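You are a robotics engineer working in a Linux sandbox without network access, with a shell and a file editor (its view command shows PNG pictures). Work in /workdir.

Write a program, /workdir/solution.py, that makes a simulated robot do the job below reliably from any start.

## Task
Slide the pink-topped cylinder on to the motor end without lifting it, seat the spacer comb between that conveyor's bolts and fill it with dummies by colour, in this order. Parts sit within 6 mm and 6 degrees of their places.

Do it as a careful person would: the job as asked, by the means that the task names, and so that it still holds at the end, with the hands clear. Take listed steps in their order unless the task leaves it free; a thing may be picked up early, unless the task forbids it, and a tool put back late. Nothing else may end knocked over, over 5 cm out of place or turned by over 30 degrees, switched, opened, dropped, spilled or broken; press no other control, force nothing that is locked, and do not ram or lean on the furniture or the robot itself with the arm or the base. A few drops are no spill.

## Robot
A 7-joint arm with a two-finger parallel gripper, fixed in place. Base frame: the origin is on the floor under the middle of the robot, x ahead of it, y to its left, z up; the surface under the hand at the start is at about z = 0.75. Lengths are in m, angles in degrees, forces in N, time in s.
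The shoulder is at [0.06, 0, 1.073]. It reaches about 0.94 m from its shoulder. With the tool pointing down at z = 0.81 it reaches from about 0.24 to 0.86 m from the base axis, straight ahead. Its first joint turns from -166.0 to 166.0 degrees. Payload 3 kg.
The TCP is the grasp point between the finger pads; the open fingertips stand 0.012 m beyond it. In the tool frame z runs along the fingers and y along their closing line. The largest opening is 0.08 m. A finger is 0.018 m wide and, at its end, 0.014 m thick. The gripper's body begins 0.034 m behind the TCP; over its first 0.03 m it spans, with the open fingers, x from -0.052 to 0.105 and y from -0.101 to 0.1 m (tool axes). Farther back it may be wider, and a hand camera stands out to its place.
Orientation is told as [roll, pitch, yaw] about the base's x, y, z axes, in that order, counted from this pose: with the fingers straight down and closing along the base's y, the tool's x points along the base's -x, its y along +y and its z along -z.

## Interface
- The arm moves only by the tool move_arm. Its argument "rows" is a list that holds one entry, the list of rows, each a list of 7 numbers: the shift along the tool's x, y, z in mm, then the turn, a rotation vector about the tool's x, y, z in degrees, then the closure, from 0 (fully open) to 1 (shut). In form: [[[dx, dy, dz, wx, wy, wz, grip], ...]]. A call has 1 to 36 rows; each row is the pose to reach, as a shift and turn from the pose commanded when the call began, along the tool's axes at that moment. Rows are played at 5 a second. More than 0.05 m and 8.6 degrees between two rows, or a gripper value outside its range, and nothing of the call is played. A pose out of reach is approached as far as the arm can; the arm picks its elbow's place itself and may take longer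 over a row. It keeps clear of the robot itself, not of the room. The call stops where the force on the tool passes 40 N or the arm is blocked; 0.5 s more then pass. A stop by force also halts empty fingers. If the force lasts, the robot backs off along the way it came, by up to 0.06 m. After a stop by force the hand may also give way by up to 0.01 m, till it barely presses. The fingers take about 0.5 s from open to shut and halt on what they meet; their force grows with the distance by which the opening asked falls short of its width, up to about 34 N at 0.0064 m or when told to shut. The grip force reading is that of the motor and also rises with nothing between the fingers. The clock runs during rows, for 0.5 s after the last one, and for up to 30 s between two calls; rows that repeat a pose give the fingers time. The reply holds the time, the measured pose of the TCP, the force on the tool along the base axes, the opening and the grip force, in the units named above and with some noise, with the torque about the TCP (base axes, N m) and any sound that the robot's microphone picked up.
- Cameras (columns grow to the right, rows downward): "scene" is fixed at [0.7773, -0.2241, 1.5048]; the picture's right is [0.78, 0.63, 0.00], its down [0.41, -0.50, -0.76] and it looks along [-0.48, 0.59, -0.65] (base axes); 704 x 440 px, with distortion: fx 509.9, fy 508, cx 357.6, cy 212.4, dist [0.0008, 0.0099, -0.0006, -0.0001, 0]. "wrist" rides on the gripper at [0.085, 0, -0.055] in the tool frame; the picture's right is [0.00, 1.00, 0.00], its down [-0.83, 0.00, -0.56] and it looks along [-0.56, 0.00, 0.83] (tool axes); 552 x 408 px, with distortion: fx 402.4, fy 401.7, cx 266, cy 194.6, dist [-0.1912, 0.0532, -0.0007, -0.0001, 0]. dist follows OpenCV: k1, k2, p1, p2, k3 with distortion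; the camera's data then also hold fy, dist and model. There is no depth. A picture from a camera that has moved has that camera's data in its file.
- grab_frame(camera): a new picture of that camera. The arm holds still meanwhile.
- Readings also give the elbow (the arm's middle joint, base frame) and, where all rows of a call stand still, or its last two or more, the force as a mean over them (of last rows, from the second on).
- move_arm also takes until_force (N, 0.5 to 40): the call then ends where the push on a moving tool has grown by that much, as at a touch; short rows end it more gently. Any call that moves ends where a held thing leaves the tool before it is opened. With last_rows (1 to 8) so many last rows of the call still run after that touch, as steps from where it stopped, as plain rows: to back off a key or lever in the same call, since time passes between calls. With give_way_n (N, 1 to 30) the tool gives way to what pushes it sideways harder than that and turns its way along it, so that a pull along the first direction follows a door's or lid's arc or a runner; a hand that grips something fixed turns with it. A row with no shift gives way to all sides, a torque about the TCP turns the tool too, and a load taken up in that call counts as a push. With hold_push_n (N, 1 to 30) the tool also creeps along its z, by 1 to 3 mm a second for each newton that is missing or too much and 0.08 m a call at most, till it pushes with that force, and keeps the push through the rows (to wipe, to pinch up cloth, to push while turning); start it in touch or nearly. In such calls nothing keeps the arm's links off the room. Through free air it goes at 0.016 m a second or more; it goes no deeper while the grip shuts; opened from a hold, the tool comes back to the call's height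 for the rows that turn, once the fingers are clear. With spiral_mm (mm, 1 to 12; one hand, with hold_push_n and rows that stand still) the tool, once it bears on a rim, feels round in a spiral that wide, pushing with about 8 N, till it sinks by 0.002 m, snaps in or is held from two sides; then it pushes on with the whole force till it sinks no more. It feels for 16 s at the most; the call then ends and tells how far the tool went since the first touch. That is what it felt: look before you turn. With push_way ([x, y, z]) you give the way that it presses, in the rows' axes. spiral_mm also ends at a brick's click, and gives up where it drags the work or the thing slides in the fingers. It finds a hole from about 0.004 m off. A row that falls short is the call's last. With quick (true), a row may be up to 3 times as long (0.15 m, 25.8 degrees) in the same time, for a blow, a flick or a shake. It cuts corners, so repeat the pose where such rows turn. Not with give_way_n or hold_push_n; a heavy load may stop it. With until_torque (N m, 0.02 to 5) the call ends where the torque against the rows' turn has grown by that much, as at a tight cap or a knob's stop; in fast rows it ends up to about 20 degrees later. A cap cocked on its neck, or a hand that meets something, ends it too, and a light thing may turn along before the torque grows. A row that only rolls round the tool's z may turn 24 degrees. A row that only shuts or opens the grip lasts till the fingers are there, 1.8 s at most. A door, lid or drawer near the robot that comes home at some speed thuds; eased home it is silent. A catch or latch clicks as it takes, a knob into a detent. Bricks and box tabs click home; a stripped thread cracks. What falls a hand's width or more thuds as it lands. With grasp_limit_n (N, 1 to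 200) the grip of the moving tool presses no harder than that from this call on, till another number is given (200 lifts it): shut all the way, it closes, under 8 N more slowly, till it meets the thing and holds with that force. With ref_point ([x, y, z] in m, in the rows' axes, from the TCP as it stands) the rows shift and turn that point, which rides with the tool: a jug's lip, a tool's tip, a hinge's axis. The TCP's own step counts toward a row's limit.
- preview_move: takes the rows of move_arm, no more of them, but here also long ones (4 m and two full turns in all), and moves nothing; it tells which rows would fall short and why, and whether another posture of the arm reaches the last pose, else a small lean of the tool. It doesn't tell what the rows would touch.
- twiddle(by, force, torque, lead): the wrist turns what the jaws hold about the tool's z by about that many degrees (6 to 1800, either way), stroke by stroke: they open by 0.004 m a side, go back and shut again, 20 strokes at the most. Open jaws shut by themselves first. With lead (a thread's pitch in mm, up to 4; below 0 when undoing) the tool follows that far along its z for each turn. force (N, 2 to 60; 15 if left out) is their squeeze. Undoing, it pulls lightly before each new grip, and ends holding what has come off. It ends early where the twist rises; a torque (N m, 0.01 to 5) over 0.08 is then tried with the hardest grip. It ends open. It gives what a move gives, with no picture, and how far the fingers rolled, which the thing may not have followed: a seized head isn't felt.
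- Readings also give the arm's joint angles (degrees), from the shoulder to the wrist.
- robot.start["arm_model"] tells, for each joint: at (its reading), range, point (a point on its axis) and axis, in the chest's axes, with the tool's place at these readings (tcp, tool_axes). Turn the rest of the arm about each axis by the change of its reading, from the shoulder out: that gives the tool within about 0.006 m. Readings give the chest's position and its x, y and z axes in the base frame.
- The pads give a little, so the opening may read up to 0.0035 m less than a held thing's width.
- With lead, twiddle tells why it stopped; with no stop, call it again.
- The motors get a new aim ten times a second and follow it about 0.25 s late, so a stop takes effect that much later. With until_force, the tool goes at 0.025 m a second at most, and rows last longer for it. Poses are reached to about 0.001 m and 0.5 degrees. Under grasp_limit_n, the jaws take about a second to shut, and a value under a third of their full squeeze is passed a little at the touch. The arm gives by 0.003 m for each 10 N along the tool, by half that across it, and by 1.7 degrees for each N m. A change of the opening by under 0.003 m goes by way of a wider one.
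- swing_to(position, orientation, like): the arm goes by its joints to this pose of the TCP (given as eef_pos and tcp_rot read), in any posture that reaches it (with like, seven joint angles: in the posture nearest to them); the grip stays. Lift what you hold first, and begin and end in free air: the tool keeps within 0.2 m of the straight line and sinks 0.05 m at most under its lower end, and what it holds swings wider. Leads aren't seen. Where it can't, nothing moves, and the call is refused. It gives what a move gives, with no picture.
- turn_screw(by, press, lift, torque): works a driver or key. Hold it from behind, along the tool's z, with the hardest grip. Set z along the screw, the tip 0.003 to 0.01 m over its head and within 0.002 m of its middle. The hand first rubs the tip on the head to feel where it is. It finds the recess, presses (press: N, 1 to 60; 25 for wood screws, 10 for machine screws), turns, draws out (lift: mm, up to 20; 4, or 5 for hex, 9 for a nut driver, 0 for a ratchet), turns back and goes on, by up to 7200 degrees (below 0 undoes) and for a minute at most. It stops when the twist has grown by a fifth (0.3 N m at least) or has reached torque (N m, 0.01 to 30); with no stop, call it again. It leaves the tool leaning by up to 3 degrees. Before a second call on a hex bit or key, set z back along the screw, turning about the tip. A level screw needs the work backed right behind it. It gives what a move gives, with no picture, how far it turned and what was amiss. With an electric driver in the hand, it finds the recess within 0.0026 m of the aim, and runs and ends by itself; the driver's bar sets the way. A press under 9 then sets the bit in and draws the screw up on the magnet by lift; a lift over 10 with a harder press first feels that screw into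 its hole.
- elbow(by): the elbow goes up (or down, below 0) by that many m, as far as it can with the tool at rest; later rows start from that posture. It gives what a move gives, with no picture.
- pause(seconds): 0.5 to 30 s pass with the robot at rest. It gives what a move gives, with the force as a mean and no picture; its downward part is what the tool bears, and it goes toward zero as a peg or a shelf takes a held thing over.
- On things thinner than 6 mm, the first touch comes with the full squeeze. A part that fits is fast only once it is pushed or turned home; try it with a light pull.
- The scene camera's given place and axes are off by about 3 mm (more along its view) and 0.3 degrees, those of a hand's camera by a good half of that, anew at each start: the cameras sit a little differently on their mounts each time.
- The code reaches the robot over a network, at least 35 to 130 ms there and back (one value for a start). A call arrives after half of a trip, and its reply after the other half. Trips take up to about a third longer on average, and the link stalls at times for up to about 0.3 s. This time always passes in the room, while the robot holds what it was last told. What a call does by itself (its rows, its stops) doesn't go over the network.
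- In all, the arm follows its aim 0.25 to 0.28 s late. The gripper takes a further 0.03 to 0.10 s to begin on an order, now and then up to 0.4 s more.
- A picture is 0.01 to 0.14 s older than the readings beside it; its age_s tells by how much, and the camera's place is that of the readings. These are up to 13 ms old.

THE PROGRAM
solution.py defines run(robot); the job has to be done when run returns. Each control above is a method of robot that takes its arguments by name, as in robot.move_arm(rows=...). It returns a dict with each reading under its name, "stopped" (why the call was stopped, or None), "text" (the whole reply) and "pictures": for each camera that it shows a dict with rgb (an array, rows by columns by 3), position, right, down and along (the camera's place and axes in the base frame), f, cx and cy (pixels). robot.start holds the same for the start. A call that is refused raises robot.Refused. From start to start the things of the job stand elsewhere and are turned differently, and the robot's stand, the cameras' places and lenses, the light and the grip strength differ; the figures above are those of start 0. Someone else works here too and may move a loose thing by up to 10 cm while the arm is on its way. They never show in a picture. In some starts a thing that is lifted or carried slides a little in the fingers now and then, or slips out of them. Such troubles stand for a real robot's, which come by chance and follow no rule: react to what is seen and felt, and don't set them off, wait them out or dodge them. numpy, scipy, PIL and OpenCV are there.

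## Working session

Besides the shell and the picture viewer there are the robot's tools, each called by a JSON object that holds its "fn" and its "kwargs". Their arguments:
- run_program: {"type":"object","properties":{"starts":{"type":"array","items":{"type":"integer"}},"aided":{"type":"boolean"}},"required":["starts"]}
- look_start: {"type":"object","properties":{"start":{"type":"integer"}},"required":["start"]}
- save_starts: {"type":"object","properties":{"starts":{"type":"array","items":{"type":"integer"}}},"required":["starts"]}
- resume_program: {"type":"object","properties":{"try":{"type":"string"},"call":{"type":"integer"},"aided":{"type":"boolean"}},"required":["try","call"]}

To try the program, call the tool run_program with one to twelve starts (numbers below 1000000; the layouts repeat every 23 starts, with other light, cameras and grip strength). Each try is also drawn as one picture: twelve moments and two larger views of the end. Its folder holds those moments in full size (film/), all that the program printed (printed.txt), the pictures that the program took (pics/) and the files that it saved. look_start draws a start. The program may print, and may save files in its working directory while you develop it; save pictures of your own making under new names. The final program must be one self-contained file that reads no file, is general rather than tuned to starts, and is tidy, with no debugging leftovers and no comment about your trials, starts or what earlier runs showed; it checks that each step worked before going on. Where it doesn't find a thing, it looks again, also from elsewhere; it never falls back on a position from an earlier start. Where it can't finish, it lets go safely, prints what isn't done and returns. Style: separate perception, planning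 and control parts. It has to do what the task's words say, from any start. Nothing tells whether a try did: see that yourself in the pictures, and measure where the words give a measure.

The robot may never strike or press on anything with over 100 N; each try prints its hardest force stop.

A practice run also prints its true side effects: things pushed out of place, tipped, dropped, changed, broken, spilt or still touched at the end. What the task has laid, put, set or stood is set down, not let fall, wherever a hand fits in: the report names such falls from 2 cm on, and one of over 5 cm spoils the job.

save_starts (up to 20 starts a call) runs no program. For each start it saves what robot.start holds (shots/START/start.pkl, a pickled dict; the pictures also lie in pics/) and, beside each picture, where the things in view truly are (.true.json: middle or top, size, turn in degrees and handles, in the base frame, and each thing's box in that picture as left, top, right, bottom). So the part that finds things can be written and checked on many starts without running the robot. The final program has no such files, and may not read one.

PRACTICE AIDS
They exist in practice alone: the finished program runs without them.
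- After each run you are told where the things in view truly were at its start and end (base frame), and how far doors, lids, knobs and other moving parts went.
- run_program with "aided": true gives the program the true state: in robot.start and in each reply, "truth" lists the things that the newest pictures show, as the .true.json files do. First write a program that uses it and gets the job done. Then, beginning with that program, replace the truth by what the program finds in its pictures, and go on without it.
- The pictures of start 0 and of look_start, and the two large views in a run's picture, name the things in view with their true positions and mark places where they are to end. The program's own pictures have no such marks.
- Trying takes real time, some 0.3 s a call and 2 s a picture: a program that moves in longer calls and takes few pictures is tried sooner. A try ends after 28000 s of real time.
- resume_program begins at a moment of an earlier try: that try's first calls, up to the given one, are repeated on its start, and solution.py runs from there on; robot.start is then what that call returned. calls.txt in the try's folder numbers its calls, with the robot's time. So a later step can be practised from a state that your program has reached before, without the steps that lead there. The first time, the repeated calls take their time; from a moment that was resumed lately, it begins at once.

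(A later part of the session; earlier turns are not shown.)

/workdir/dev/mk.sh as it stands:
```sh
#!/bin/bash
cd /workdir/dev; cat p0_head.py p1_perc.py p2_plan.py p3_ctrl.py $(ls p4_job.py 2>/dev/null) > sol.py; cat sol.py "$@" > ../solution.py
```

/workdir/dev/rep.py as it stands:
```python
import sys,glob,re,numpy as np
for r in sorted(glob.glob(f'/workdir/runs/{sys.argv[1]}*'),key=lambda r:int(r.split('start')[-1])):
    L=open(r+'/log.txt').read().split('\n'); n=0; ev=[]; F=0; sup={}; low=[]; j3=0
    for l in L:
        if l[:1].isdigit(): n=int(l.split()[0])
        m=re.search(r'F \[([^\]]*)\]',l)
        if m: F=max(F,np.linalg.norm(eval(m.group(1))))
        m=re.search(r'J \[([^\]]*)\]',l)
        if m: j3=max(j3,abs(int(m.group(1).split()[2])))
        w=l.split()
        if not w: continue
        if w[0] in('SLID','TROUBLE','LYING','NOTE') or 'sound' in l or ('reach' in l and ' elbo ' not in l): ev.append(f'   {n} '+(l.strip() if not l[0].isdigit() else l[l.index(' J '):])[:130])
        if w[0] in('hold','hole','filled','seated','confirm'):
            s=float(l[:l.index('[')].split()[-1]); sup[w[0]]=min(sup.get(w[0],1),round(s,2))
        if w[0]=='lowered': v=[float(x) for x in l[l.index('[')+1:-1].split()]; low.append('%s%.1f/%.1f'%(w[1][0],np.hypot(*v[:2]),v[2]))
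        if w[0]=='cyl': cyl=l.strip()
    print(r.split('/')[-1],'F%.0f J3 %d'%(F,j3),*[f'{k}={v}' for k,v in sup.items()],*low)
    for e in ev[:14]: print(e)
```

{"fn": "resume_program", "kwargs": {"try": "018_start16", "call": 150}}

```text
start 16: the program ran to its end; ended at 495 s after 153 calls; force stops 0; side effects: none; picture: runs/028_start16/film.png
truly, at the start (base frame, m): pink-topped cylinder middle [0.432, 0.699, 0.864], turned -45.0 degrees; spacer comb middle [0.375, 0.547, 0.771], turned -45.0 degrees; red dummy middle [0.4, 0.386, 0.785], turned -131.0 degrees; purple dummy middle [0.586, 0.14, 0.785], turned 143.0 degrees; purple dummy middle [0.577, 0.343, 0.785], turned 153.0 degrees; red dummy middle [0.535, 0.212, 0.785], turned -173.0 degrees
truly, at the end (base frame, m): pink-topped cylinder middle [0.729, 0.401, 0.864], turned -45.0 degrees; spacer comb middle [0.582, 0.544, 0.852], turned -45.0 degrees; red dummy middle [0.508, 0.619, 0.864], turned -130.0 degrees; purple dummy middle [0.608, 0.518, 0.864], turned -151.0 degrees; purple dummy middle [0.556, 0.572, 0.864], turned 178.0 degrees; red dummy middle [0.656, 0.472, 0.864], turned -174.0 degrees; pink-spot cap middle [0.729, 0.401, 0.896], turned -45.0 degrees; front idler wheel middle [0.411, 0.707, 0.801], turned to 0.0 degrees (shut 0.0, open 360.0); control lead middle [0.825, 0.418, 0.788]; speed table note middle [0.771, 0.246, 0.751], its own corners [[0.698, 0.244, 0.75], [0.769, 0.174, 0.75], [0.843, 0.248, 0.75], [0.773, 0.319, 0.75]], 100% lying open; rear drive wheel middle [0.917, 0.558, 0.801], turned to 0.0 degrees (shut 0.0, open 360.0); rear idler wheel middle [0.583, 0.892, 0.801], turned to 0.0 degrees (shut 0.0, open 360.0)
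truly, parts that move: front belt selector turns from -45 (shut) to 45 (open) degrees: 0 at the start, 0 to 0 on the way, 0 at the end; front drive wheel turns from 0 (shut) to 360 (open) degrees: 0 at the start, 0 to 0 on the way, 0 at the end; rear belt selector turns from -45 (shut) to 45 (open) degrees: 0 at the start, 0 to 0 on the way, 0 at the end; power switch turns from -11 (shut) to 11 (open) degrees: 11 at the start, 11 to 11 on the way, 11 at the end; speed dial turns from 0 (shut) to 180 (open) degrees: 90 at the start, 90 to 90 on the way, 90 at the end; jog button slides from 0 (shut) to 3 (open) mm: -0 at the start, -0 to -0 on the way, -0 at the end; front idler wheel turns from 0 (shut) to 360 (open) degrees: 0 at the start, 0 to 0 on the way, 0 at the end; rear idler wheel turns from 0 (shut) to 360 (open) degrees: 0 at the start, 0 to 0 on the way, 0 at the end
done True
```

```bash
cd /workdir/dev; python rep.py 028; grep -E 'dummies|choice|confirm|hold|hole|seated' ../runs/028_start16/log.txt | cut -c1-170
```

```text
028_start16 F2 J3 53 filled=0.84 confirm=0.88 hold=0.61 hole=1 seated=1 p0.9/-0.1 r0.4/-0.1 p0.4/-0.1
   85 LYING [ 221.71 -187.67  -75.46   50.   -250.    -75.45]
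   108 SLID 0.6102 61 1.0 [-0.44  0.24 -2.42 -0.03  0.32 -0.  ]
    dummies [('red', array([ 134., -206.,  -60.]), 0), ('purple', array([ 222., -188.,  -75.]), 90), ('purple', array([ 140., -146.,  -60.]), 0)]
    choice purple 0.0391 [80.  0.  0.] 0.0145 16.2054
    confirm purple dummy 130 0.8769 [ 0.06  0.29 -0.    0.   -0.    0.  ]
    confirm purple dummy 87 0.9195 [-0.14 -0.37 -0.   -0.    0.   -0.  ]
    hold 0.0394 63 0.7778 [-1.07  0.44 -0.01  0.    0.   -0.  ]
    hold 0.0394 62 1.0 [ 0.11  0.35 -0.11  0.    0.    0.  ]
    hold 0.0394 64 0.75 [ 0.04 -1.01 -0.1  -0.   -0.    0.  ]
    hole 141 1.0 [-0.11  0.01 -0.    0.   -0.   -0.03]
    dummies [('red', array([ 134., -206.,  -60.]), 0), ('purple', array([ 222., -188.,  -75.]), 90)]
    choice red 0.0391 [110.   0.   0.] 0.0301 17.4
    confirm red dummy 130 1.0 [ 0.16 -0.2  -0.    0.    0.    0.  ]
    confirm red dummy 85 1.0 [-0.01 -0.12 -0.   -0.    0.    0.  ]
    hold 0.0391 60 1.0 [-1.76  0.04  0.1  -0.   -0.   -0.  ]
    hold 0.0391 61 1.0 [-0.25 -0.01 -0.1   0.    0.    0.  ]
    hold 0.0391 60 0.8167 [ 0.33 -0.19 -0.06 -0.    0.    0.  ]
    hole 101 1.0 [ 0.24 -0.09  0.   -0.   -0.    0.04]
    dummies [('purple', array([ 222., -188.,  -75.]), 90)]
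    choice purple 0.0391 [65.03  0.    0.  ] 0.0075 9.2389
    confirm purple dummy 130 1.0 [-0.08 -0.31  0.4   0.49  0.14  0.  ]
    confirm purple dummy 79 1.0 [ 0.27  0.37  0.29 -0.35 -0.06  0.  ]
    hold 0.0388 45 1.0 [ 1.14  0.15 -0.29 -0.    0.   -0.  ]
    hold 0.0388 42 0.7857 [-0.45 -1.11 -0.1  -0.    0.   -0.  ]
    confirm purple dummy 124 1.0 [-0.02  0.55  1.81  0.1   0.26  0.  ]
    confirm purple dummy 83 1.0 [-0.13 -0.21  0.19 -0.1  -0.15 -0.  ]
    hold 0.0392 59 1.0 [ 0.37  0.18  0.2  -0.   -0.    0.  ]
    hold 0.0392 59 0.6102 [-0.54  0.12  0.   -0.    0.   -0.  ]
    dummies [('purple', array([  49., -250.,  -60.]), 0)]
    choice purple 0.0391 [110.   0.   0.] 0.038 17.4
    confirm purple dummy 130 1.0 [-0.17 -0.22  0.    0.    0.   -0.  ]
    confirm purple dummy 86 1.0 [ 0.14 -0.43 -0.   -0.   -0.    0.  ]
    hold 0.0397 62 1.0 [-1.78  0.26 -0.01  0.   -0.   -0.  ]
    hold 0.0397 62 1.0 [ 0.21  0.36 -0.11  0.    0.    0.  ]
    hold 0.0397 61 0.8033 [ 0.42 -0.03 -0.    0.    0.    0.  ]
    hole 101 1.0 [-0.06  0.02  0.   -0.   -0.   -0.07]
    seated 0.9966 [ 0.99 -0.01 -0.07 -0.02  0.05  0.18]
```

View /workdir/runs/028_start16/film.png

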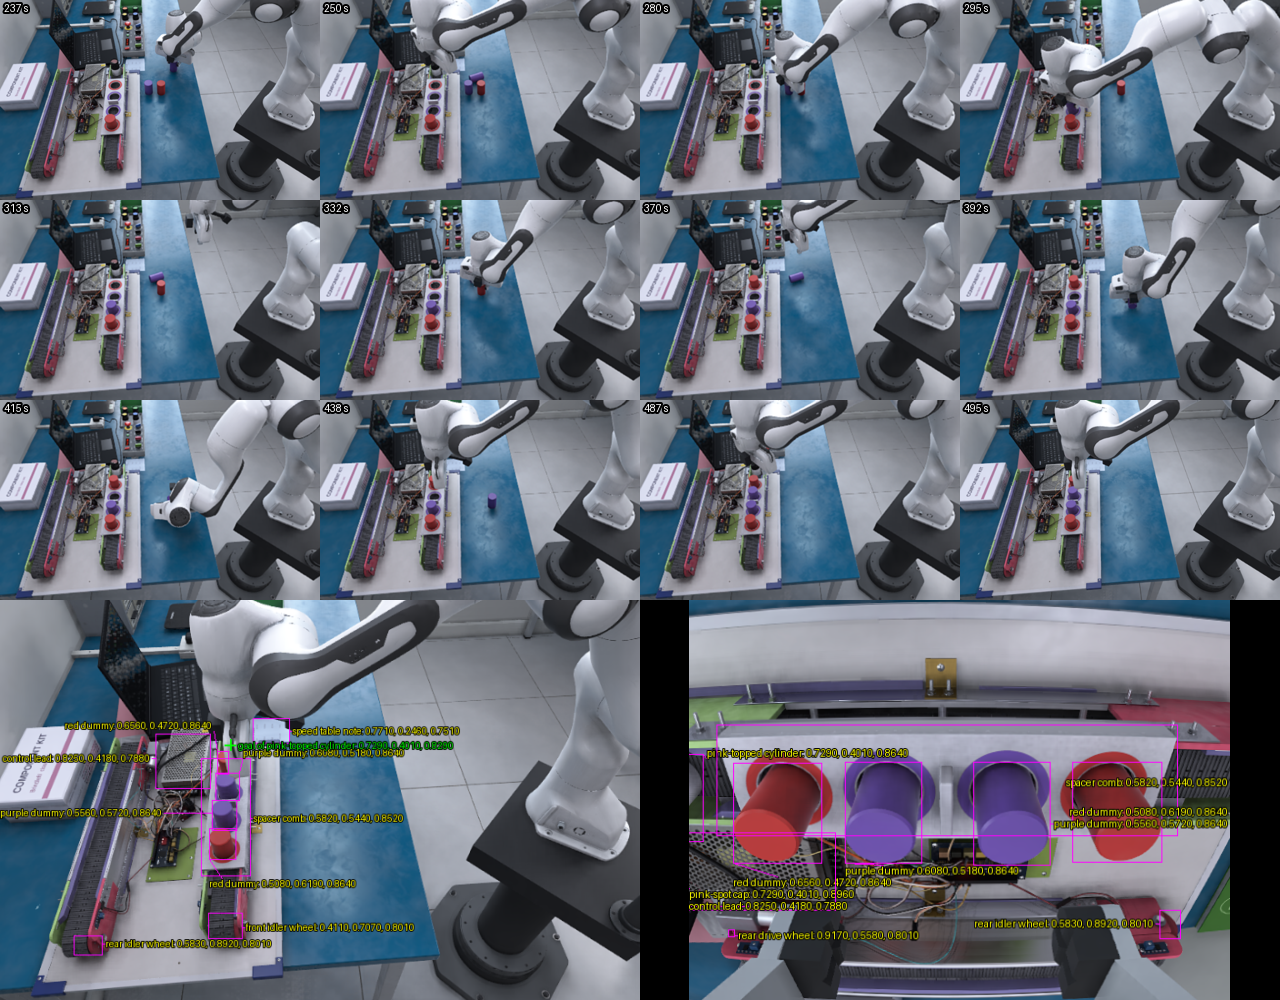

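```bash
cd /workdir/runs/028_start16; sed -n '/^85 /,/^113 /p' log.txt | grep -v grab_ | sed 's/T \[[^]]*\]//' | cut -c1-200
```

```text
85 move 3 {'grasp_limit_n': 10} t 380.6 [603.7 255.9 772.1] [-0.1, 0.6, 65.0] F [0.6, 0.2, -0.6]  w 0.0388 9.7 J [ 52  41 -26 113  31  34 -60]  
    LYING [ 221.71 -187.67  -75.46   50.   -250.    -75.45]
86 move 12  t 383.7 [603.8 255.5 907.7] [-0.1, 0.6, 65.0] F [0.2, 0.7, 0.2]  w 0.0388 9.6 J [ 60  26 -37 115  21  46 -54]  
87 elbo  {'by': 0.2} t 384.8 [604.  255.6 907.4] [-0.1, 0.6, 65.0] F [0.7, -0.6, -0.4]  w 0.0388 10.1 J [ 52  24 -28 115  15  45 -50]  {'out of reach, approached as far as the arm can': 'row 1'}
    hold 0.0388 45 1.0 [ 1.14  0.15 -0.29 -0.    0.   -0.  ]
89 move 15  t 388.7 [440.2 334.8 907.9] [0.1, 0.5, 134.7] F [-1.0, 0.1, -0.1]  w 0.0388 9.9 J [ 56   8 -14 136   2  37 -95]  
    hold 0.0388 42 0.7857 [-0.45 -1.11 -0.1  -0.    0.   -0.  ]
91 move 10  t 391.6 [439.1 334.4 791.6] [-0.3, 0.5, 134.8] F [0.0, 0.3, 0.1]  w 0.0388 9.3 J [  53   24  -10  135   11   21 -101]  
92 move 22 {'until_force': 4} t 394.6 [439.3 334.5 771.9] [-0.2, 0.6, 134.8] F [-0.2, -0.8, 0.4]  w 0.0388 10.1 J [  52   28   -9  134   11   19 -101] stopped in row 12: the force on the tool changed 
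93 move 3  t 396.1 [439.3 334.5 771.9] [-0.2, 0.6, 134.8] F [-0.9, 0.1, 0.2]  w 0.0549 0.1 J [  52   28   -9  134   11   19 -101]  
94 move 14  t 399.5 [439.5 334.4 975.5] [-0.2, 0.6, 134.8] F [-0.5, 0.7, -0.3]  w 0.0549 0.1 J [ 54   0 -12 134  -1  46 -93]  
95 move 3  t 401.0 [439.5 334.4 975.4] [-0.2, 0.6, 134.8] F [0.5, -0.1, -0.3]  w 0.0688 0.1 J [ 54   0 -12 134  -1  46 -93]  
96 move 10  t 403.6 [427.2 345.1 975.9] [0.1, 44.9, 135.1] F [-0.5, -0.9, 0.1]  w 0.0688 0.0 J [ 62   6  -5 129 -49  66 -49]  
97 move 7  t 405.7 [426.2 345.6 825.9] [0.1, 44.9, 135.1] F [0.1, -0.2, 0.6]  w 0.0688 0.1 J [ 64  25  -9 128 -54  53 -36]  
    confirm purple dummy 124 1.0 [-0.02  0.55  1.81  0.1   0.26  0.  ]
99 move 4  t 407.3 [425.2 346.6 804.6] [0.1, 44.9, 135.1] F [0.2, -0.3, 0.1]  w 0.0688 0.1 J [ 64  28  -9 126 -55  51 -34]  
100 move 8 {'until_force': 6} t 409.8 [426.4 346.2 770.1] [0.1, 44.8, 135.1] F [-0.3, 0.3, 0.2]  w 0.0688 0.0 J [ 64  33  -9 124 -56  49 -31]  
101 move 2  t 410.9 [426.3 346.1 770.2] [0.1, 44.8, 135.1] F [-0.2, -0.4, -0.4]  w 0.0688 0.0 J [ 64  33  -9 124 -56  49 -31]  
    confirm purple dummy 83 1.0 [-0.13 -0.21  0.19 -0.1  -0.15 -0.  ]
103 move 3 {'grasp_limit_n': 10} t 414.6 [426.4 346.2 769.9] [0.1, 44.9, 134.7] F [-0.7, -0.1, 0.3]  w 0.0392 9.4 J [ 63  34  -9 124 -56  49 -31]  
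104 move 5  t 416.2 [426.3 345.6 810. ] [0.1, 44.8, 134.7] F [-0.4, 0.0, -0.7]  w 0.0392 9.1 J [ 63  28  -8 126 -55  52 -34]  
    hold 0.0392 59 1.0 [ 0.37  0.18  0.2  -0.   -0.    0.  ]
106 move 18  t 420.7 [438.3 334.7 826.2] [0.6, -44.9, 134.8] F [0.5, -0.2, -0.3]  w 0.0392 9.4 J [  -7   32   37  127   33   47 -134]  
107 elbo  {'by': 0.2} t 421.7 [438.5 334.7 826.2] [0.6, -44.9, 134.8] F [-0.6, -0.8, -0.2]  w 0.0392 9.4 J [  -2   30   32  126   37   49 -136]  {'out of reach, approached as far as the arm can': 'row
    hold 0.0392 59 0.6102 [-0.54  0.12  0.   -0.    0.   -0.  ]
    SLID 0.6102 61 1.0 [-0.44  0.24 -2.42 -0.03  0.32 -0.  ]
109 move 2  t 423.0 [438.8 333.3 823.3] [-0.2, -45.3, 135.3] F [-0.4, 0.4, -0.5]  w 0.0392 9.1 J [  -2   31   32  126   37   48 -138]  
110 move 22 {'until_force': 4} t 426.2 [438.5 333.8 802.3] [-0.1, -45.3, 135.3] F [-0.3, -0.2, 0.8]  w 0.0392 9.0 J [  -2   34   32  126   37   46 -138] stopped in row 13: the force on the tool change
111 move 3  t 427.6 [439.1 333.1 802.1] [-0.1, -45.3, 135.3] F [1.1, -0.3, 0.4]  w 0.0552 0.0 J [  -2   34   32  126   37   46 -138]  
112 move 12  t 430.7 [439.  333.6 975.2] [-0.3, -45.2, 135.2] F [0.1, 0.6, 0.0]  w 0.0552 0.0 J [  -8   10   37  127   41   66 -130]  
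113 move 19  t 435.1 [ 587.9  480.2 1011.1] [-0.1, 0.0, 85.1] F [-0.6, -0.4, 0.2]  w 0.0552 0.0 J [ 28  34  19  80 -11  67 -37]  
```

```bash
cd /workdir/dev; ./mk.sh x_dev.py
```

```text
(no output)
```

{"fn": "run_program", "kwargs": {"starts": [2,7,16,9,11,14,17,19]}}

```text
start 2: the program ran to its end; ended at 329 s after 206 calls; force stops 0; side effects: none; picture: runs/029_start2/film.png
truly, at the start (base frame, m): pink-topped cylinder middle [0.432, 0.628, 0.864], turned -45.0 degrees; spacer comb middle [0.3, 0.364, 0.771], turned 139.0 degrees; red dummy middle [0.485, 0.324, 0.785], turned -34.0 degrees; purple dummy middle [0.579, 0.139, 0.785], turned -89.0 degrees; purple dummy middle [0.639, 0.206, 0.785], turned 158.0 degrees; red dummy middle [0.48, 0.215, 0.785], turned 167.0 degrees; pink-spot cap middle [0.432, 0.628, 0.896], turned -45.0 degrees; front idler wheel middle [0.411, 0.636, 0.801], turned to 0.0 degrees (shut 0.0, open 360.0)
truly, at the end (base frame, m): pink-topped cylinder middle [0.728, 0.329, 0.864], turned -45.0 degrees; spacer comb middle [0.581, 0.475, 0.852], turned 135.0 degrees; red dummy middle [0.507, 0.55, 0.864], turned -39.0 degrees; purple dummy middle [0.608, 0.449, 0.864], turned -95.0 degrees; purple dummy middle [0.555, 0.502, 0.864], turned 162.0 degrees; red dummy middle [0.655, 0.401, 0.864], turned 162.0 degrees; pink-spot cap middle [0.728, 0.329, 0.896], turned -45.0 degrees; front idler wheel middle [0.411, 0.636, 0.801], turned to 0.0 degrees (shut 0.0, open 360.0); sensor lead middle [0.751, 0.287, 0.759]; control lead middle [0.825, 0.348, 0.788]; pin note middle [0.829, 0.248, 0.75], its own corners [[0.783, 0.261, 0.75], [0.858, 0.21, 0.75], [0.875, 0.236, 0.75], [0.8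, 0.286, 0.75]], 100% lying open; speed table note middle [0.771, 0.175, 0.751], its own corners [[0.698, 0.174, 0.75], [0.769, 0.103, 0.75], [0.843, 0.177, 0.75], [0.773, 0.248, 0.75]], 100% lying open; rear drive wheel middle [0.917, 0.487, 0.801], turned to 0.0 degrees (shut 0.0, open 360.0); rear idler wheel middle [0.583, 0.821, 0.801], turned to 0.0 degrees (shut 0.0, open 360.0)
truly, parts that move: front idler wheel turns from 0 (shut) to 360 (open) degrees: 0 at the start, 0 to 0 on the way, 0 at the end; front drive wheel turns from 0 (shut) to 360 (open) degrees: 0 at the start, 0 to 0 on the way, 0 at the end; power switch turns from -11 (shut) to 11 (open) degrees: 11 at the start, 11 to 11 on the way, 11 at the end; front belt selector turns from -45 (shut) to 45 (open) degrees: 0 at the start, 0 to 0 on the way, 0 at the end; rear belt selector turns from -45 (shut) to 45 (open) degrees: 0 at the start, 0 to 0 on the way, 0 at the end; rear drive wheel turns from 0 (shut) to 360 (open) degrees: 0 at the start, 0 to 0 on the way, 0 at the end; rear idler wheel turns from 0 (shut) to 360 (open) degrees: 0 at the start, 0 to 0 on the way, 0 at the end; speed dial turns from 0 (shut) to 180 (open) degrees: 90 at the start, 90 to 90 on the way, 90 at the end
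The job is done.

start 7: the program ran to its end; ended at 560 s after 335 calls; force stops 0; side effects: none; picture: runs/029_start7/film.png
truly, at the start (base frame, m): pink-topped cylinder middle [0.65, 0.139, 0.864], turned -90.0 degrees; spacer comb middle [0.499, 0.054, 0.771], turned -89.0 degrees; red dummy middle [0.476, -0.181, 0.785], turned 119.0 degrees; purple dummy middle [0.382, -0.121, 0.785], turned -144.0 degrees; purple dummy middle [0.399, 0.031, 0.785], turned 162.0 degrees; red dummy middle [0.486, -0.318, 0.785], turned 118.0 degrees; front drive wheel middle [0.641, -0.316, 0.801], turned to 0.0 degrees (shut 0.0, open 360.0); front belt selector middle [0.546, -0.522, 0.802], turned to 0.0 degrees (shut -45.0, open 45.0); speed table note middle [0.569, -0.421, 0.751], its own corners [[0.517, -0.371, 0.75], [0.516, -0.471, 0.75], [0.621, -0.471, 0.75], [0.622, -0.371, 0.75]], 100% lying open; sensor lead middle [0.634, -0.328, 0.759]; power switch middle [0.609, -0.51, 0.796], turned to 11.0 degrees (shut -11.0, open 11.0); rear belt selector middle [0.546, -0.588, 0.802], turned to 0.0 degrees (shut -45.0, open 45.0); pin note middle [0.662, -0.411, 0.75], its own corners [[0.638, -0.369, 0.75], [0.655, -0.458, 0.75], [0.686, -0.452, 0.75], [0.668, -0.363, 0.75]], 100% lying open; control lead middle [0.729, -0.337, 0.788]
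truly, at the end (base frame, m): pink-topped cylinder middle [0.647, -0.283, 0.864], turned -90.0 degrees; spacer comb middle [0.646, -0.076, 0.852], turned -90.0 degrees; red dummy middle [0.647, 0.03, 0.864], turned 120.0 degrees; purple dummy middle [0.646, -0.038, 0.864], turned -144.0 degrees; purple dummy middle [0.646, -0.113, 0.864], turned 63.0 degrees; red dummy middle [0.647, -0.18, 0.864], turned 115.0 degrees; pink-spot cap middle [0.647, -0.283, 0.896], turned -90.0 degrees; front idler wheel middle [0.641, 0.159, 0.801], turned to 0.0 degrees (shut 0.0, open 360.0); front drive wheel middle [0.641, -0.316, 0.801], turned to 0.0 degrees (shut 0.0, open 360.0); sensor lead middle [0.634, -0.328, 0.759]; control lead middle [0.729, -0.337, 0.788]; pin note middle [0.662, -0.411, 0.75], its own corners [[0.638, -0.369, 0.75], [0.655, -0.458, 0.75], [0.686, -0.452, 0.75], [0.668, -0.363, 0.75]], 100% lying open; speed table note middle [0.569, -0.421, 0.751], its own corners [[0.517, -0.371, 0.75], [0.516, -0.471, 0.75], [0.621, -0.471, 0.75], [0.622, -0.371, 0.75]], 100% lying open; rear drive wheel middle [0.893, -0.304, 0.801], turned to 0.0 degrees (shut 0.0, open 360.0); rear idler wheel middle [0.893, 0.168, 0.801], turned to 0.0 degrees (shut 0.0, open 360.0)
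truly, parts that move: front drive wheel turns from 0 (shut) to 360 (open) degrees: 0 at the start, 0 to 0 on the way, 0 at the end; front belt selector turns from -45 (shut) to 45 (open) degrees: 0 at the start, 0 to 0 on the way, 0 at the end; power switch turns from -11 (shut) to 11 (open) degrees: 11 at the start, 11 to 11 on the way, 11 at the end; rear belt selector turns from -45 (shut) to 45 (open) degrees: 0 at the start, 0 to 0 on the way, 0 at the end; rear drive wheel turns from 0 (shut) to 360 (open) degrees: 0 at the start, 0 to 0 on the way, 0 at the end; front idler wheel turns from 0 (shut) to 360 (open) degrees: 0 at the start, 0 to 0 on the way, 0 at the end; rear idler wheel turns from 0 (shut) to 360 (open) degrees: 0 at the start, 0 to 0 on the way, 0 at the end; speed dial turns from 0 (shut) to 180 (open) degrees: 90 at the start, 90 to 90 on the way, 90 at the end
While trying to fill the comb: stopped in row 10: the held thing left the tool; the commanded pose is now the measured one.
While trying to fill the comb: the red dummy is no longer where it was seen.
While trying to fill the comb: stopped in row 15: the held thing left the tool; the commanded pose is now the measured one.
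The job is done.

start 16: the program ran to its end; ended at 596 s after 341 calls; force stops 0; side effects: none; picture: runs/029_start16/film.png
truly, at the start (base frame, m): pink-topped cylinder middle [0.432, 0.699, 0.864], turned -45.0 degrees; spacer comb middle [0.375, 0.547, 0.771], turned -45.0 degrees; red dummy middle [0.4, 0.386, 0.785], turned -131.0 degrees; purple dummy middle [0.586, 0.14, 0.785], turned 143.0 degrees; purple dummy middle [0.577, 0.343, 0.785], turned 153.0 degrees; red dummy middle [0.535, 0.212, 0.785], turned -173.0 degrees
truly, at the end (base frame, m): pink-topped cylinder middle [0.729, 0.4, 0.864], turned -45.0 degrees; spacer comb middle [0.582, 0.545, 0.852], turned -45.0 degrees; red dummy middle [0.508, 0.62, 0.864], turned -136.0 degrees; purple dummy middle [0.608, 0.52, 0.864], turned 137.0 degrees; purple dummy middle [0.556, 0.572, 0.864], turned 168.0 degrees; red dummy middle [0.655, 0.472, 0.864], turned -23.0 degrees; front idler wheel middle [0.411, 0.707, 0.801], turned to 0.0 degrees (shut 0.0, open 360.0); control lead middle [0.825, 0.418, 0.788]; speed table note middle [0.771, 0.246, 0.751], its own corners [[0.698, 0.244, 0.75], [0.769, 0.174, 0.75], [0.843, 0.248, 0.75], [0.773, 0.319, 0.75]], 100% lying open; rear drive wheel middle [0.917, 0.558, 0.801], turned to 0.0 degrees (shut 0.0, open 360.0); rear idler wheel middle [0.583, 0.892, 0.801], turned to 0.0 degrees (shut 0.0, open 360.0)
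truly, parts that move: front drive wheel turns from 0 (shut) to 360 (open) degrees: 0 at the start, 0 to 0 on the way, 0 at the end; power switch turns from -11 (shut) to 11 (open) degrees: 11 at the start, 11 to 11 on the way, 11 at the end; front belt selector turns from -45 (shut) to 45 (open) degrees: 0 at the start, 0 to 0 on the way, 0 at the end; rear belt selector turns from -45 (shut) to 45 (open) degrees: 0 at the start, 0 to 0 on the way, 0 at the end; rear drive wheel turns from 0 (shut) to 360 (open) degrees: 0 at the start, 0 to 0 on the way, 0 at the end; front idler wheel turns from 0 (shut) to 360 (open) degrees: 0 at the start, 0 to 0 on the way, 0 at the end; rear idler wheel turns from 0 (shut) to 360 (open) degrees: 0 at the start, 0 to 0 on the way, 0 at the end; speed dial turns from 0 (shut) to 180 (open) degrees: 90 at the start, 90 to 90 on the way, 90 at the end
While trying to fill the comb: the red dummy is no longer where it was seen.
While trying to fill the comb: stopped in row 10: the held thing left the tool; the commanded pose is now the measured one.
While trying to fill the comb: stopped in row 10: the held thing left the tool; the commanded pose is now the measured one.
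The job is done.

start 9: the program ran to its end; ended at 505 s after 289 calls; force stops 0; side effects: none; picture: runs/029_start9/film.png
truly, at the start (base frame, m): pink-topped cylinder middle [0.361, 0.699, 0.864], turned -45.0 degrees; spacer comb middle [0.257, 0.475, 0.771], turned -55.0 degrees; red dummy middle [0.418, 0.334, 0.785], turned 122.0 degrees; purple dummy middle [0.575, 0.197, 0.785], turned -67.0 degrees; purple dummy middle [0.517, 0.335, 0.785], turned 111.0 degrees; red dummy middle [0.45, 0.271, 0.785], turned -166.0 degrees
truly, at the end (base frame, m): pink-topped cylinder middle [0.657, 0.4, 0.864], turned -45.0 degrees; spacer comb middle [0.51, 0.545, 0.852], turned -45.0 degrees; red dummy middle [0.436, 0.62, 0.864], turned 128.0 degrees; purple dummy middle [0.484, 0.572, 0.864], turned -71.0 degrees; purple dummy middle [0.487, 0.374, 0.77], turned -93.0 degrees; red dummy middle [0.584, 0.472, 0.864], turned -172.0 degrees; pink-spot cap middle [0.657, 0.4, 0.896], turned -45.0 degrees; front idler wheel middle [0.34, 0.707, 0.801], turned to 0.0 degrees (shut 0.0, open 360.0); control lead middle [0.754, 0.418, 0.788]; pin note middle [0.758, 0.319, 0.75], its own corners [[0.712, 0.331, 0.75], [0.787, 0.281, 0.75], [0.804, 0.307, 0.75], [0.73, 0.357, 0.75]], 100% lying open; speed table note middle [0.7, 0.246, 0.751], its own corners [[0.628, 0.244, 0.75], [0.698, 0.174, 0.75], [0.772, 0.248, 0.75], [0.702, 0.319, 0.75]], 100% lying open; rear idler wheel middle [0.513, 0.892, 0.801], turned to 0.0 degrees (shut 0.0, open 360.0)
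truly, parts that move: front drive wheel turns from 0 (shut) to 360 (open) degrees: 0 at the start, 0 to 0 on the way, 0 at the end; power switch turns from -11 (shut) to 11 (open) degrees: 11 at the start, 11 to 11 on the way, 11 at the end; front belt selector turns from -45 (shut) to 45 (open) degrees: 0 at the start, 0 to 0 on the way, 0 at the end; rear belt selector turns from -45 (shut) to 45 (open) degrees: 0 at the start, 0 to 0 on the way, 0 at the end; rear drive wheel turns from 0 (shut) to 360 (open) degrees: 0 at the start, 0 to 0 on the way, 0 at the end; front idler wheel turns from 0 (shut) to 360 (open) degrees: 0 at the start, 0 to 0 on the way, 0 at the end; rear idler wheel turns from 0 (shut) to 360 (open) degrees: 0 at the start, 0 to 0 on the way, 0 at the end; speed dial turns from 0 (shut) to 180 (open) degrees: 90 at the start, 90 to 90 on the way, 90 at the end
While trying to fill the comb: stopped in row 10: the held thing left the tool; the commanded pose is now the measured one.
While trying to fill the comb: stopped in row 7: the force on the tool changed by as much as was asked; the commanded pose now lies on the row's line, as far along as the tool got.
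While trying to fill the comb: stopped in row 7: the force on the tool changed by as much as was asked; the commanded pose now lies on the row's line, as far along as the tool got.
While trying to fill the comb: stopped in row 7: the force on the tool changed by as much as was asked; the commanded pose now lies on the row's line, as far along as the tool got.
While trying to fill the comb: stopped in row 7: the force on the tool changed by as much as was asked; the commanded pose now lies on the row's line, as far along as the tool got.
While trying to fill the comb: stopped in row 7: the force on the tool changed by as much as was asked; the commanded pose now lies on the row's line, as far along as the tool got.
While trying to fill the comb: stopped in row 7: the force on the tool changed by as much as was asked; the commanded pose now lies on the row's line, as far along as the tool got.
Giving up: it was not possible to fill the comb.
Not done: fill the comb. 1 of the comb's holes are empty.

start 11: the program ran to its end; ended at 372 s after 217 calls; force stops 0; side effects: none; picture: runs/029_start11/film.png
truly, at the start (base frame, m): pink-topped cylinder middle [0.396, 0.664, 0.864], turned -45.0 degrees; spacer comb middle [0.339, 0.506, 0.771], turned -45.0 degrees; red dummy middle [0.503, 0.277, 0.785], turned -39.0 degrees; purple dummy middle [0.66, 0.145, 0.785], turned 162.0 degrees; purple dummy middle [0.523, 0.351, 0.785], turned -104.0 degrees; red dummy middle [0.383, 0.271, 0.785], turned -16.0 degrees; pink-spot cap middle [0.396, 0.664, 0.896], turned -45.0 degrees; front idler wheel middle [0.376, 0.672, 0.801], turned to 0.0 degrees (shut 0.0, open 360.0)
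truly, at the end (base frame, m): pink-topped cylinder middle [0.692, 0.365, 0.864], turned -45.0 degrees; spacer comb middle [0.546, 0.51, 0.852], turned -45.0 degrees; red dummy middle [0.472, 0.585, 0.864], turned -8.0 degrees; purple dummy middle [0.572, 0.485, 0.864], turned 158.0 degrees; purple dummy middle [0.519, 0.537, 0.864], turned -39.0 degrees; red dummy middle [0.62, 0.437, 0.864], turned -21.0 degrees; pink-spot cap middle [0.692, 0.365, 0.896], turned -45.0 degrees; front drive wheel middle [0.712, 0.336, 0.801], turned to 0.0 degrees (shut 0.0, open 360.0); sensor lead middle [0.715, 0.323, 0.759]; control lead middle [0.789, 0.383, 0.788]; pin note middle [0.794, 0.284, 0.75], its own corners [[0.748, 0.296, 0.75], [0.822, 0.246, 0.75], [0.84, 0.272, 0.75], [0.765, 0.322, 0.75]], 100% lying open; speed table note middle [0.735, 0.211, 0.751], its own corners [[0.663, 0.209, 0.75], [0.734, 0.139, 0.75], [0.808, 0.213, 0.75], [0.737, 0.283, 0.75]], 100% lying open; rear drive wheel middle [0.882, 0.523, 0.801], turned to 0.0 degrees (shut 0.0, open 360.0); rear idler wheel middle [0.548, 0.857, 0.801], turned to 0.0 degrees (shut 0.0, open 360.0)
truly, parts that move: front idler wheel turns from 0 (shut) to 360 (open) degrees: 0 at the start, 0 to 0 on the way, 0 at the end; front drive wheel turns from 0 (shut) to 360 (open) degrees: 0 at the start, 0 to 0 on the way, 0 at the end; power switch turns from -11 (shut) to 11 (open) degrees: 11 at the start, 11 to 11 on the way, 11 at the end; front belt selector turns from -45 (shut) to 45 (open) degrees: 0 at the start, 0 to 0 on the way, 0 at the end; rear drive wheel turns from 0 (shut) to 360 (open) degrees: 0 at the start, 0 to 0 on the way, 0 at the end; rear idler wheel turns from 0 (shut) to 360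 (open) degrees: 0 at the start, 0 to 0 on the way, 0 at the end
While trying to fill the comb: the red dummy is no longer where it was seen.
The job is done.

start 14: the program ran to its end; ended at 458 s after 277 calls; force stops 0; side effects: none; picture: runs/029_start14/film.png
truly, at the start (base frame, m): pink-topped cylinder middle [0.467, 0.593, 0.864], turned -45.0 degrees; spacer comb middle [0.368, 0.392, 0.771], turned -46.0 degrees; red dummy middle [0.588, 0.194, 0.785], turned -7.0 degrees; purple dummy middle [0.516, 0.214, 0.785], turned -48.0 degrees; purple dummy middle [0.552, 0.323, 0.785], turned -135.0 degrees; red dummy middle [0.738, 0.056, 0.785], turned -129.0 degrees
truly, at the end (base frame, m): pink-topped cylinder middle [0.763, 0.293, 0.864], turned -45.0 degrees; spacer comb middle [0.616, 0.439, 0.852], turned -45.0 degrees; red dummy middle [0.542, 0.514, 0.864], turned -12.0 degrees; purple dummy middle [0.642, 0.413, 0.864], turned -63.0 degrees; purple dummy middle [0.59, 0.466, 0.864], turned -90.0 degrees; red dummy middle [0.692, 0.366, 0.864], turned -174.0 degrees; pink-spot cap middle [0.763, 0.293, 0.896], turned -45.0 degrees; front idler wheel middle [0.446, 0.601, 0.801], turned to 0.0 degrees (shut 0.0, open 360.0); control lead middle [0.86, 0.313, 0.788]; speed table note middle [0.806, 0.14, 0.751], its own corners [[0.734, 0.139, 0.75], [0.804, 0.068, 0.75], [0.879, 0.142, 0.75], [0.808, 0.213, 0.75]], 100% lying open; rear drive wheel middle [0.952, 0.452, 0.801], turned to 0.0 degrees (shut 0.0, open 360.0); rear idler wheel middle [0.618, 0.786, 0.801], turned to 0.0 degrees (shut 0.0, open 360.0)
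truly, parts that move: front drive wheel turns from 0 (shut) to 360 (open) degrees: 0 at the start, 0 to 0 on the way, 0 at the end; power switch turns from -11 (shut) to 11 (open) degrees: 11 at the start, 11 to 11 on the way, 11 at the end; front belt selector turns from -45 (shut) to 45 (open) degrees: 0 at the start, 0 to 0 on the way, 0 at the end; rear belt selector turns from -45 (shut) to 45 (open) degrees: 0 at the start, 0 to 0 on the way, 0 at the end; rear drive wheel turns from 0 (shut) to 360 (open) degrees: 0 at the start, 0 to 0 on the way, 0 at the end; front idler wheel turns from 0 (shut) to 360 (open) degrees: 0 at the start, 0 to 0 on the way, 0 at the end; rear idler wheel turns from 0 (shut) to 360 (open) degrees: 0 at the start, 0 to 0 on the way, 0 at the end; speed dial turns from 0 (shut) to 180 (open) degrees: 90 at the start, 90 to 90 on the way, 90 at the end
While trying to fill the comb: stopped in row 14: the held thing left the tool; the commanded pose is now the measured one.
The job is done.

start 17: the program ran to its end; ended at 330 s after 209 calls; force stops 0; side effects: none; picture: runs/029_start17/film.png
truly, at the start (base frame, m): pink-topped cylinder middle [0.467, 0.522, 0.864], turned -45.0 degrees; spacer comb middle [0.357, 0.291, 0.771], turned -49.0 degrees; red dummy middle [0.538, 0.235, 0.785], turned 140.0 degrees; purple dummy middle [0.549, 0.15, 0.785], turned -48.0 degrees; purple dummy middle [0.575, 0.03, 0.785], turned -157.0 degrees; red dummy middle [0.661, 0.076, 0.785], turned 1.0 degrees
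truly, at the end (base frame, m): pink-topped cylinder middle [0.762, 0.222, 0.864], turned -44.0 degrees; spacer comb middle [0.617, 0.369, 0.852], turned -45.0 degrees; red dummy middle [0.543, 0.443, 0.864], turned 154.0 degrees; purple dummy middle [0.591, 0.395, 0.864], turned -53.0 degrees; purple dummy middle [0.643, 0.343, 0.864], turned -162.0 degrees; red dummy middle [0.691, 0.295, 0.864], turned -4.0 degrees; pink-spot cap middle [0.762, 0.222, 0.896], turned -44.0 degrees; front drive wheel middle [0.782, 0.194, 0.801], turned to 0.0 degrees (shut 0.0, open 360.0); sensor lead middle [0.786, 0.182, 0.759]; control lead middle [0.86, 0.242, 0.788]; pin note middle [0.864, 0.143, 0.75], its own corners [[0.818, 0.155, 0.75], [0.893, 0.105, 0.75], [0.91, 0.13, 0.75], [0.836, 0.181, 0.75]], 100% lying open; speed table note middle [0.806, 0.07, 0.751], its own corners [[0.734, 0.068, 0.75], [0.804, -0.003, 0.75], [0.879, 0.071, 0.75], [0.808, 0.142, 0.75]], 100% lying open; rear drive wheel middle [0.952, 0.382, 0.801], turned to 0.0 degrees (shut 0.0, open 360.0); rear idler wheel middle [0.618, 0.715, 0.801], turned to 0.0 degrees (shut 0.0, open 360.0)
truly, parts that move: front drive wheel turns from 0 (shut) to 360 (open) degrees: 0 at the start, 0 to 0 on the way, 0 at the end; power switch turns from -11 (shut) to 11 (open) degrees: 11 at the start, 11 to 11 on the way, 11 at the end; front belt selector turns from -45 (shut) to 45 (open) degrees: 0 at the start, 0 to 0 on the way, 0 at the end; rear belt selector turns from -45 (shut) to 45 (open) degrees: 0 at the start, 0 to 0 on the way, 0 at the end; rear drive wheel turns from 0 (shut) to 360 (open) degrees: 0 at the start, 0 to 0 on the way, 0 at the end; front idler wheel turns from 0 (shut) to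 360 (open) degrees: 0 at the start, 0 to 0 on the way, 0 at the end; rear idler wheel turns from 0 (shut) to 360 (open) degrees: 0 at the start, 0 to 0 on the way, 0 at the end
The job is done.

start 19: the program ran to its end; ended at 329 s after 192 calls; force stops 0; side effects: none; picture: runs/029_start19/film.png
truly, at the start (base frame, m): pink-topped cylinder middle [0.432, 0.628, 0.864], turned -45.0 degrees; spacer comb middle [0.374, 0.47, 0.771], turned -45.0 degrees; red dummy middle [0.309, 0.361, 0.785], turned 90.0 degrees; purple dummy middle [0.575, 0.067, 0.785], turned -61.0 degrees; purple dummy middle [0.546, 0.168, 0.785], turned -62.0 degrees; red dummy middle [0.502, 0.256, 0.785], turned -169.0 degrees; pink-spot cap middle [0.432, 0.628, 0.896], turned -45.0 degrees; front idler wheel middle [0.411, 0.636, 0.801], turned to 0.0 degrees (shut 0.0, open 360.0)
truly, at the end (base frame, m): pink-topped cylinder middle [0.728, 0.329, 0.864], turned -45.0 degrees; spacer comb middle [0.581, 0.475, 0.852], turned -45.0 degrees; red dummy middle [0.657, 0.401, 0.864], turned 96.0 degrees; purple dummy middle [0.607, 0.45, 0.864], turned -56.0 degrees; purple dummy middle [0.555, 0.503, 0.864], turned -57.0 degrees; red dummy middle [0.507, 0.551, 0.864], turned -164.0 degrees; pink-spot cap middle [0.728, 0.329, 0.896], turned -45.0 degrees; front drive wheel middle [0.747, 0.3, 0.801], turned to 0.0 degrees (shut 0.0, open 360.0); sensor lead middle [0.751, 0.287, 0.759]; control lead middle [0.825, 0.348, 0.788]; pin note middle [0.829, 0.248, 0.75], its own corners [[0.783, 0.261, 0.75], [0.858, 0.21, 0.75], [0.875, 0.236, 0.75], [0.8, 0.286, 0.75]], 100% lying open; speed table note middle [0.771, 0.175, 0.751], its own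 corners [[0.698, 0.174, 0.75], [0.769, 0.103, 0.75], [0.843, 0.177, 0.75], [0.773, 0.248, 0.75]], 100% lying open; rear drive wheel middle [0.917, 0.487, 0.801], turned to 0.0 degrees (shut 0.0, open 360.0); rear idler wheel middle [0.583, 0.821, 0.801], turned to 0.0 degrees (shut 0.0, open 360.0)
truly, parts that move: front idler wheel turns from 0 (shut) to 360 (open) degrees: 0 at the start, 0 to 0 on the way, 0 at the end; front drive wheel turns from 0 (shut) to 360 (open) degrees: 0 at the start, 0 to 0 on the way, 0 at the end; power switch turns from -11 (shut) to 11 (open) degrees: 11 at the start, 11 to 11 on the way, 11 at the end; front belt selector turns from -45 (shut) to 45 (open) degrees: 0 at the start, 0 to 0 on the way, 0 at the end; rear belt selector turns from -45 (shut) to 45 (open) degrees: 0 at the start, 0 to 0 on the way, 0 at the end; rear drive wheel turns from 0 (shut) to 360 (open) degrees: 0 at the start, 0 to 0 on the way, 0 at the end; rear idler wheel turns from 0 (shut) to 360 (open) degrees: 0 at the start, 0 to 0 on the way, 0 at the end
The job is done.
```

```bash
cd /workdir/dev; python rep.py 029
```

```text
029_start2 F4 J3 46 confirm=0.92 hold=0.82 seated=1 hole=0.99 filled=0.88 c0.4/0.2 r0.4/0.0 p0.9/0.1 r0.4/0.0 p1.0/0.0
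029_start7 F4 J3 146 confirm=0.04 hold=0.39 seated=1 hole=1 filled=0.8 c0.3/0.2 r0.3/0.2 p0.5/-0.1 r0.9/0.3 p0.4/0.3
   152 TROUBLE stopped in row 10: the held thing left the tool; the commanded pose is now the measured one
   168 TROUBLE the red dummy is no longer where it was seen
   216 LYING [-140.16 -305.87  -75.8    50.   -250.    -75.45]
   236 TROUBLE stopped in row 15: the held thing left the tool; the commanded pose is now the measured one
   257 LYING [  36.58 -257.    -75.66   50.   -250.    -75.45]
   279 SLID 0.3898 61 1.0 [-0.16  1.11 -1.99  0.06  0.06  0.  ]
029_start9 F4 J3 43 confirm=0.86 hold=0.84 seated=1 hole=1 filled=0.89 c0.5/0.6 r0.3/0.0 r0.6/0.1 p0.1/0.1
   89 TROUBLE stopped in row 10: the held thing left the tool; the commanded pose is now the measured one
   197 TROUBLE stopped in row 7: the force on the tool changed by as much as was asked; the commanded pose now lies on the row's line, as
   214 TROUBLE stopped in row 7: the force on the tool changed by as much as was asked; the commanded pose now lies on the row's line, as
   231 TROUBLE stopped in row 7: the force on the tool changed by as much as was asked; the commanded pose now lies on the row's line, as
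   248 TROUBLE stopped in row 7: the force on the tool changed by as much as was asked; the commanded pose now lies on the row's line, as
   264 TROUBLE stopped in row 7: the force on the tool changed by as much as was asked; the commanded pose now lies on the row's line, as
   283 TROUBLE stopped in row 7: the force on the tool changed by as much as was asked; the commanded pose now lies on the row's line, as
029_start11 F4 J3 41 confirm=0.01 hold=0.79 seated=1 hole=1 filled=0.86 c0.4/0.2 p0.4/0.1 r0.8/0.1 r1.0/0.1 p0.4/0.0
   107 TROUBLE the red dummy is no longer where it was seen
029_start14 F4 J3 46 confirm=0.96 hold=0.82 seated=1 hole=1 filled=0.86 c0.6/0.8 p0.2/0.1 p1.0/0.3 r0.3/0.0 r1.1/0.1
   189 TROUBLE stopped in row 14: the held thing left the tool; the commanded pose is now the measured one
   209 LYING [ 334.73 -174.55  -75.81   50.   -250.    -75.45]
029_start16 F4 J3 50 confirm=0.0 hold=0.44 seated=1 hole=1 filled=0.77 c0.7/-0.1 p0.5/-0.6 r0.7/-0.0 p0.8/0.2 r0.5/0.1
   138 TROUBLE the red dummy is no longer where it was seen
   158 TROUBLE stopped in row 10: the held thing left the tool; the commanded pose is now the measured one
   210 LYING [ 226.68 -178.68  -75.48   50.   -250.    -75.45]
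   214 SLID 0.898 48 1.0 [-1.72  0.28  1.07  0.43 -0.02 -0.  ]
   232 SLID 0.4915 61 1.0 [ 0.15  1.02 -1.89 -0.25  0.07  0.  ]
   254 TROUBLE stopped in row 10: the held thing left the tool; the commanded pose is now the measured one
   273 LYING [  -8.1  -230.46  -75.47   50.   -250.    -75.45]
   296 SLID 0.4407 61 1.0 [ 0.03  0.89 -2.05 -0.38  0.18  0.  ]
029_start17 F3 J3 47 confirm=0.88 hold=0.82 seated=1 hole=1 filled=0.89 c0.9/0.4 r0.8/0.1 p0.9/0.2 r0.5/0.1 p0.4/0.3
029_start19 F5 J3 33 confirm=0.96 hold=0.84 seated=1 hole=1 filled=0.91 c0.7/0.1 r1.0/-0.1 r1.1/0.3 p1.2/0.0 p0.5/0.2
```

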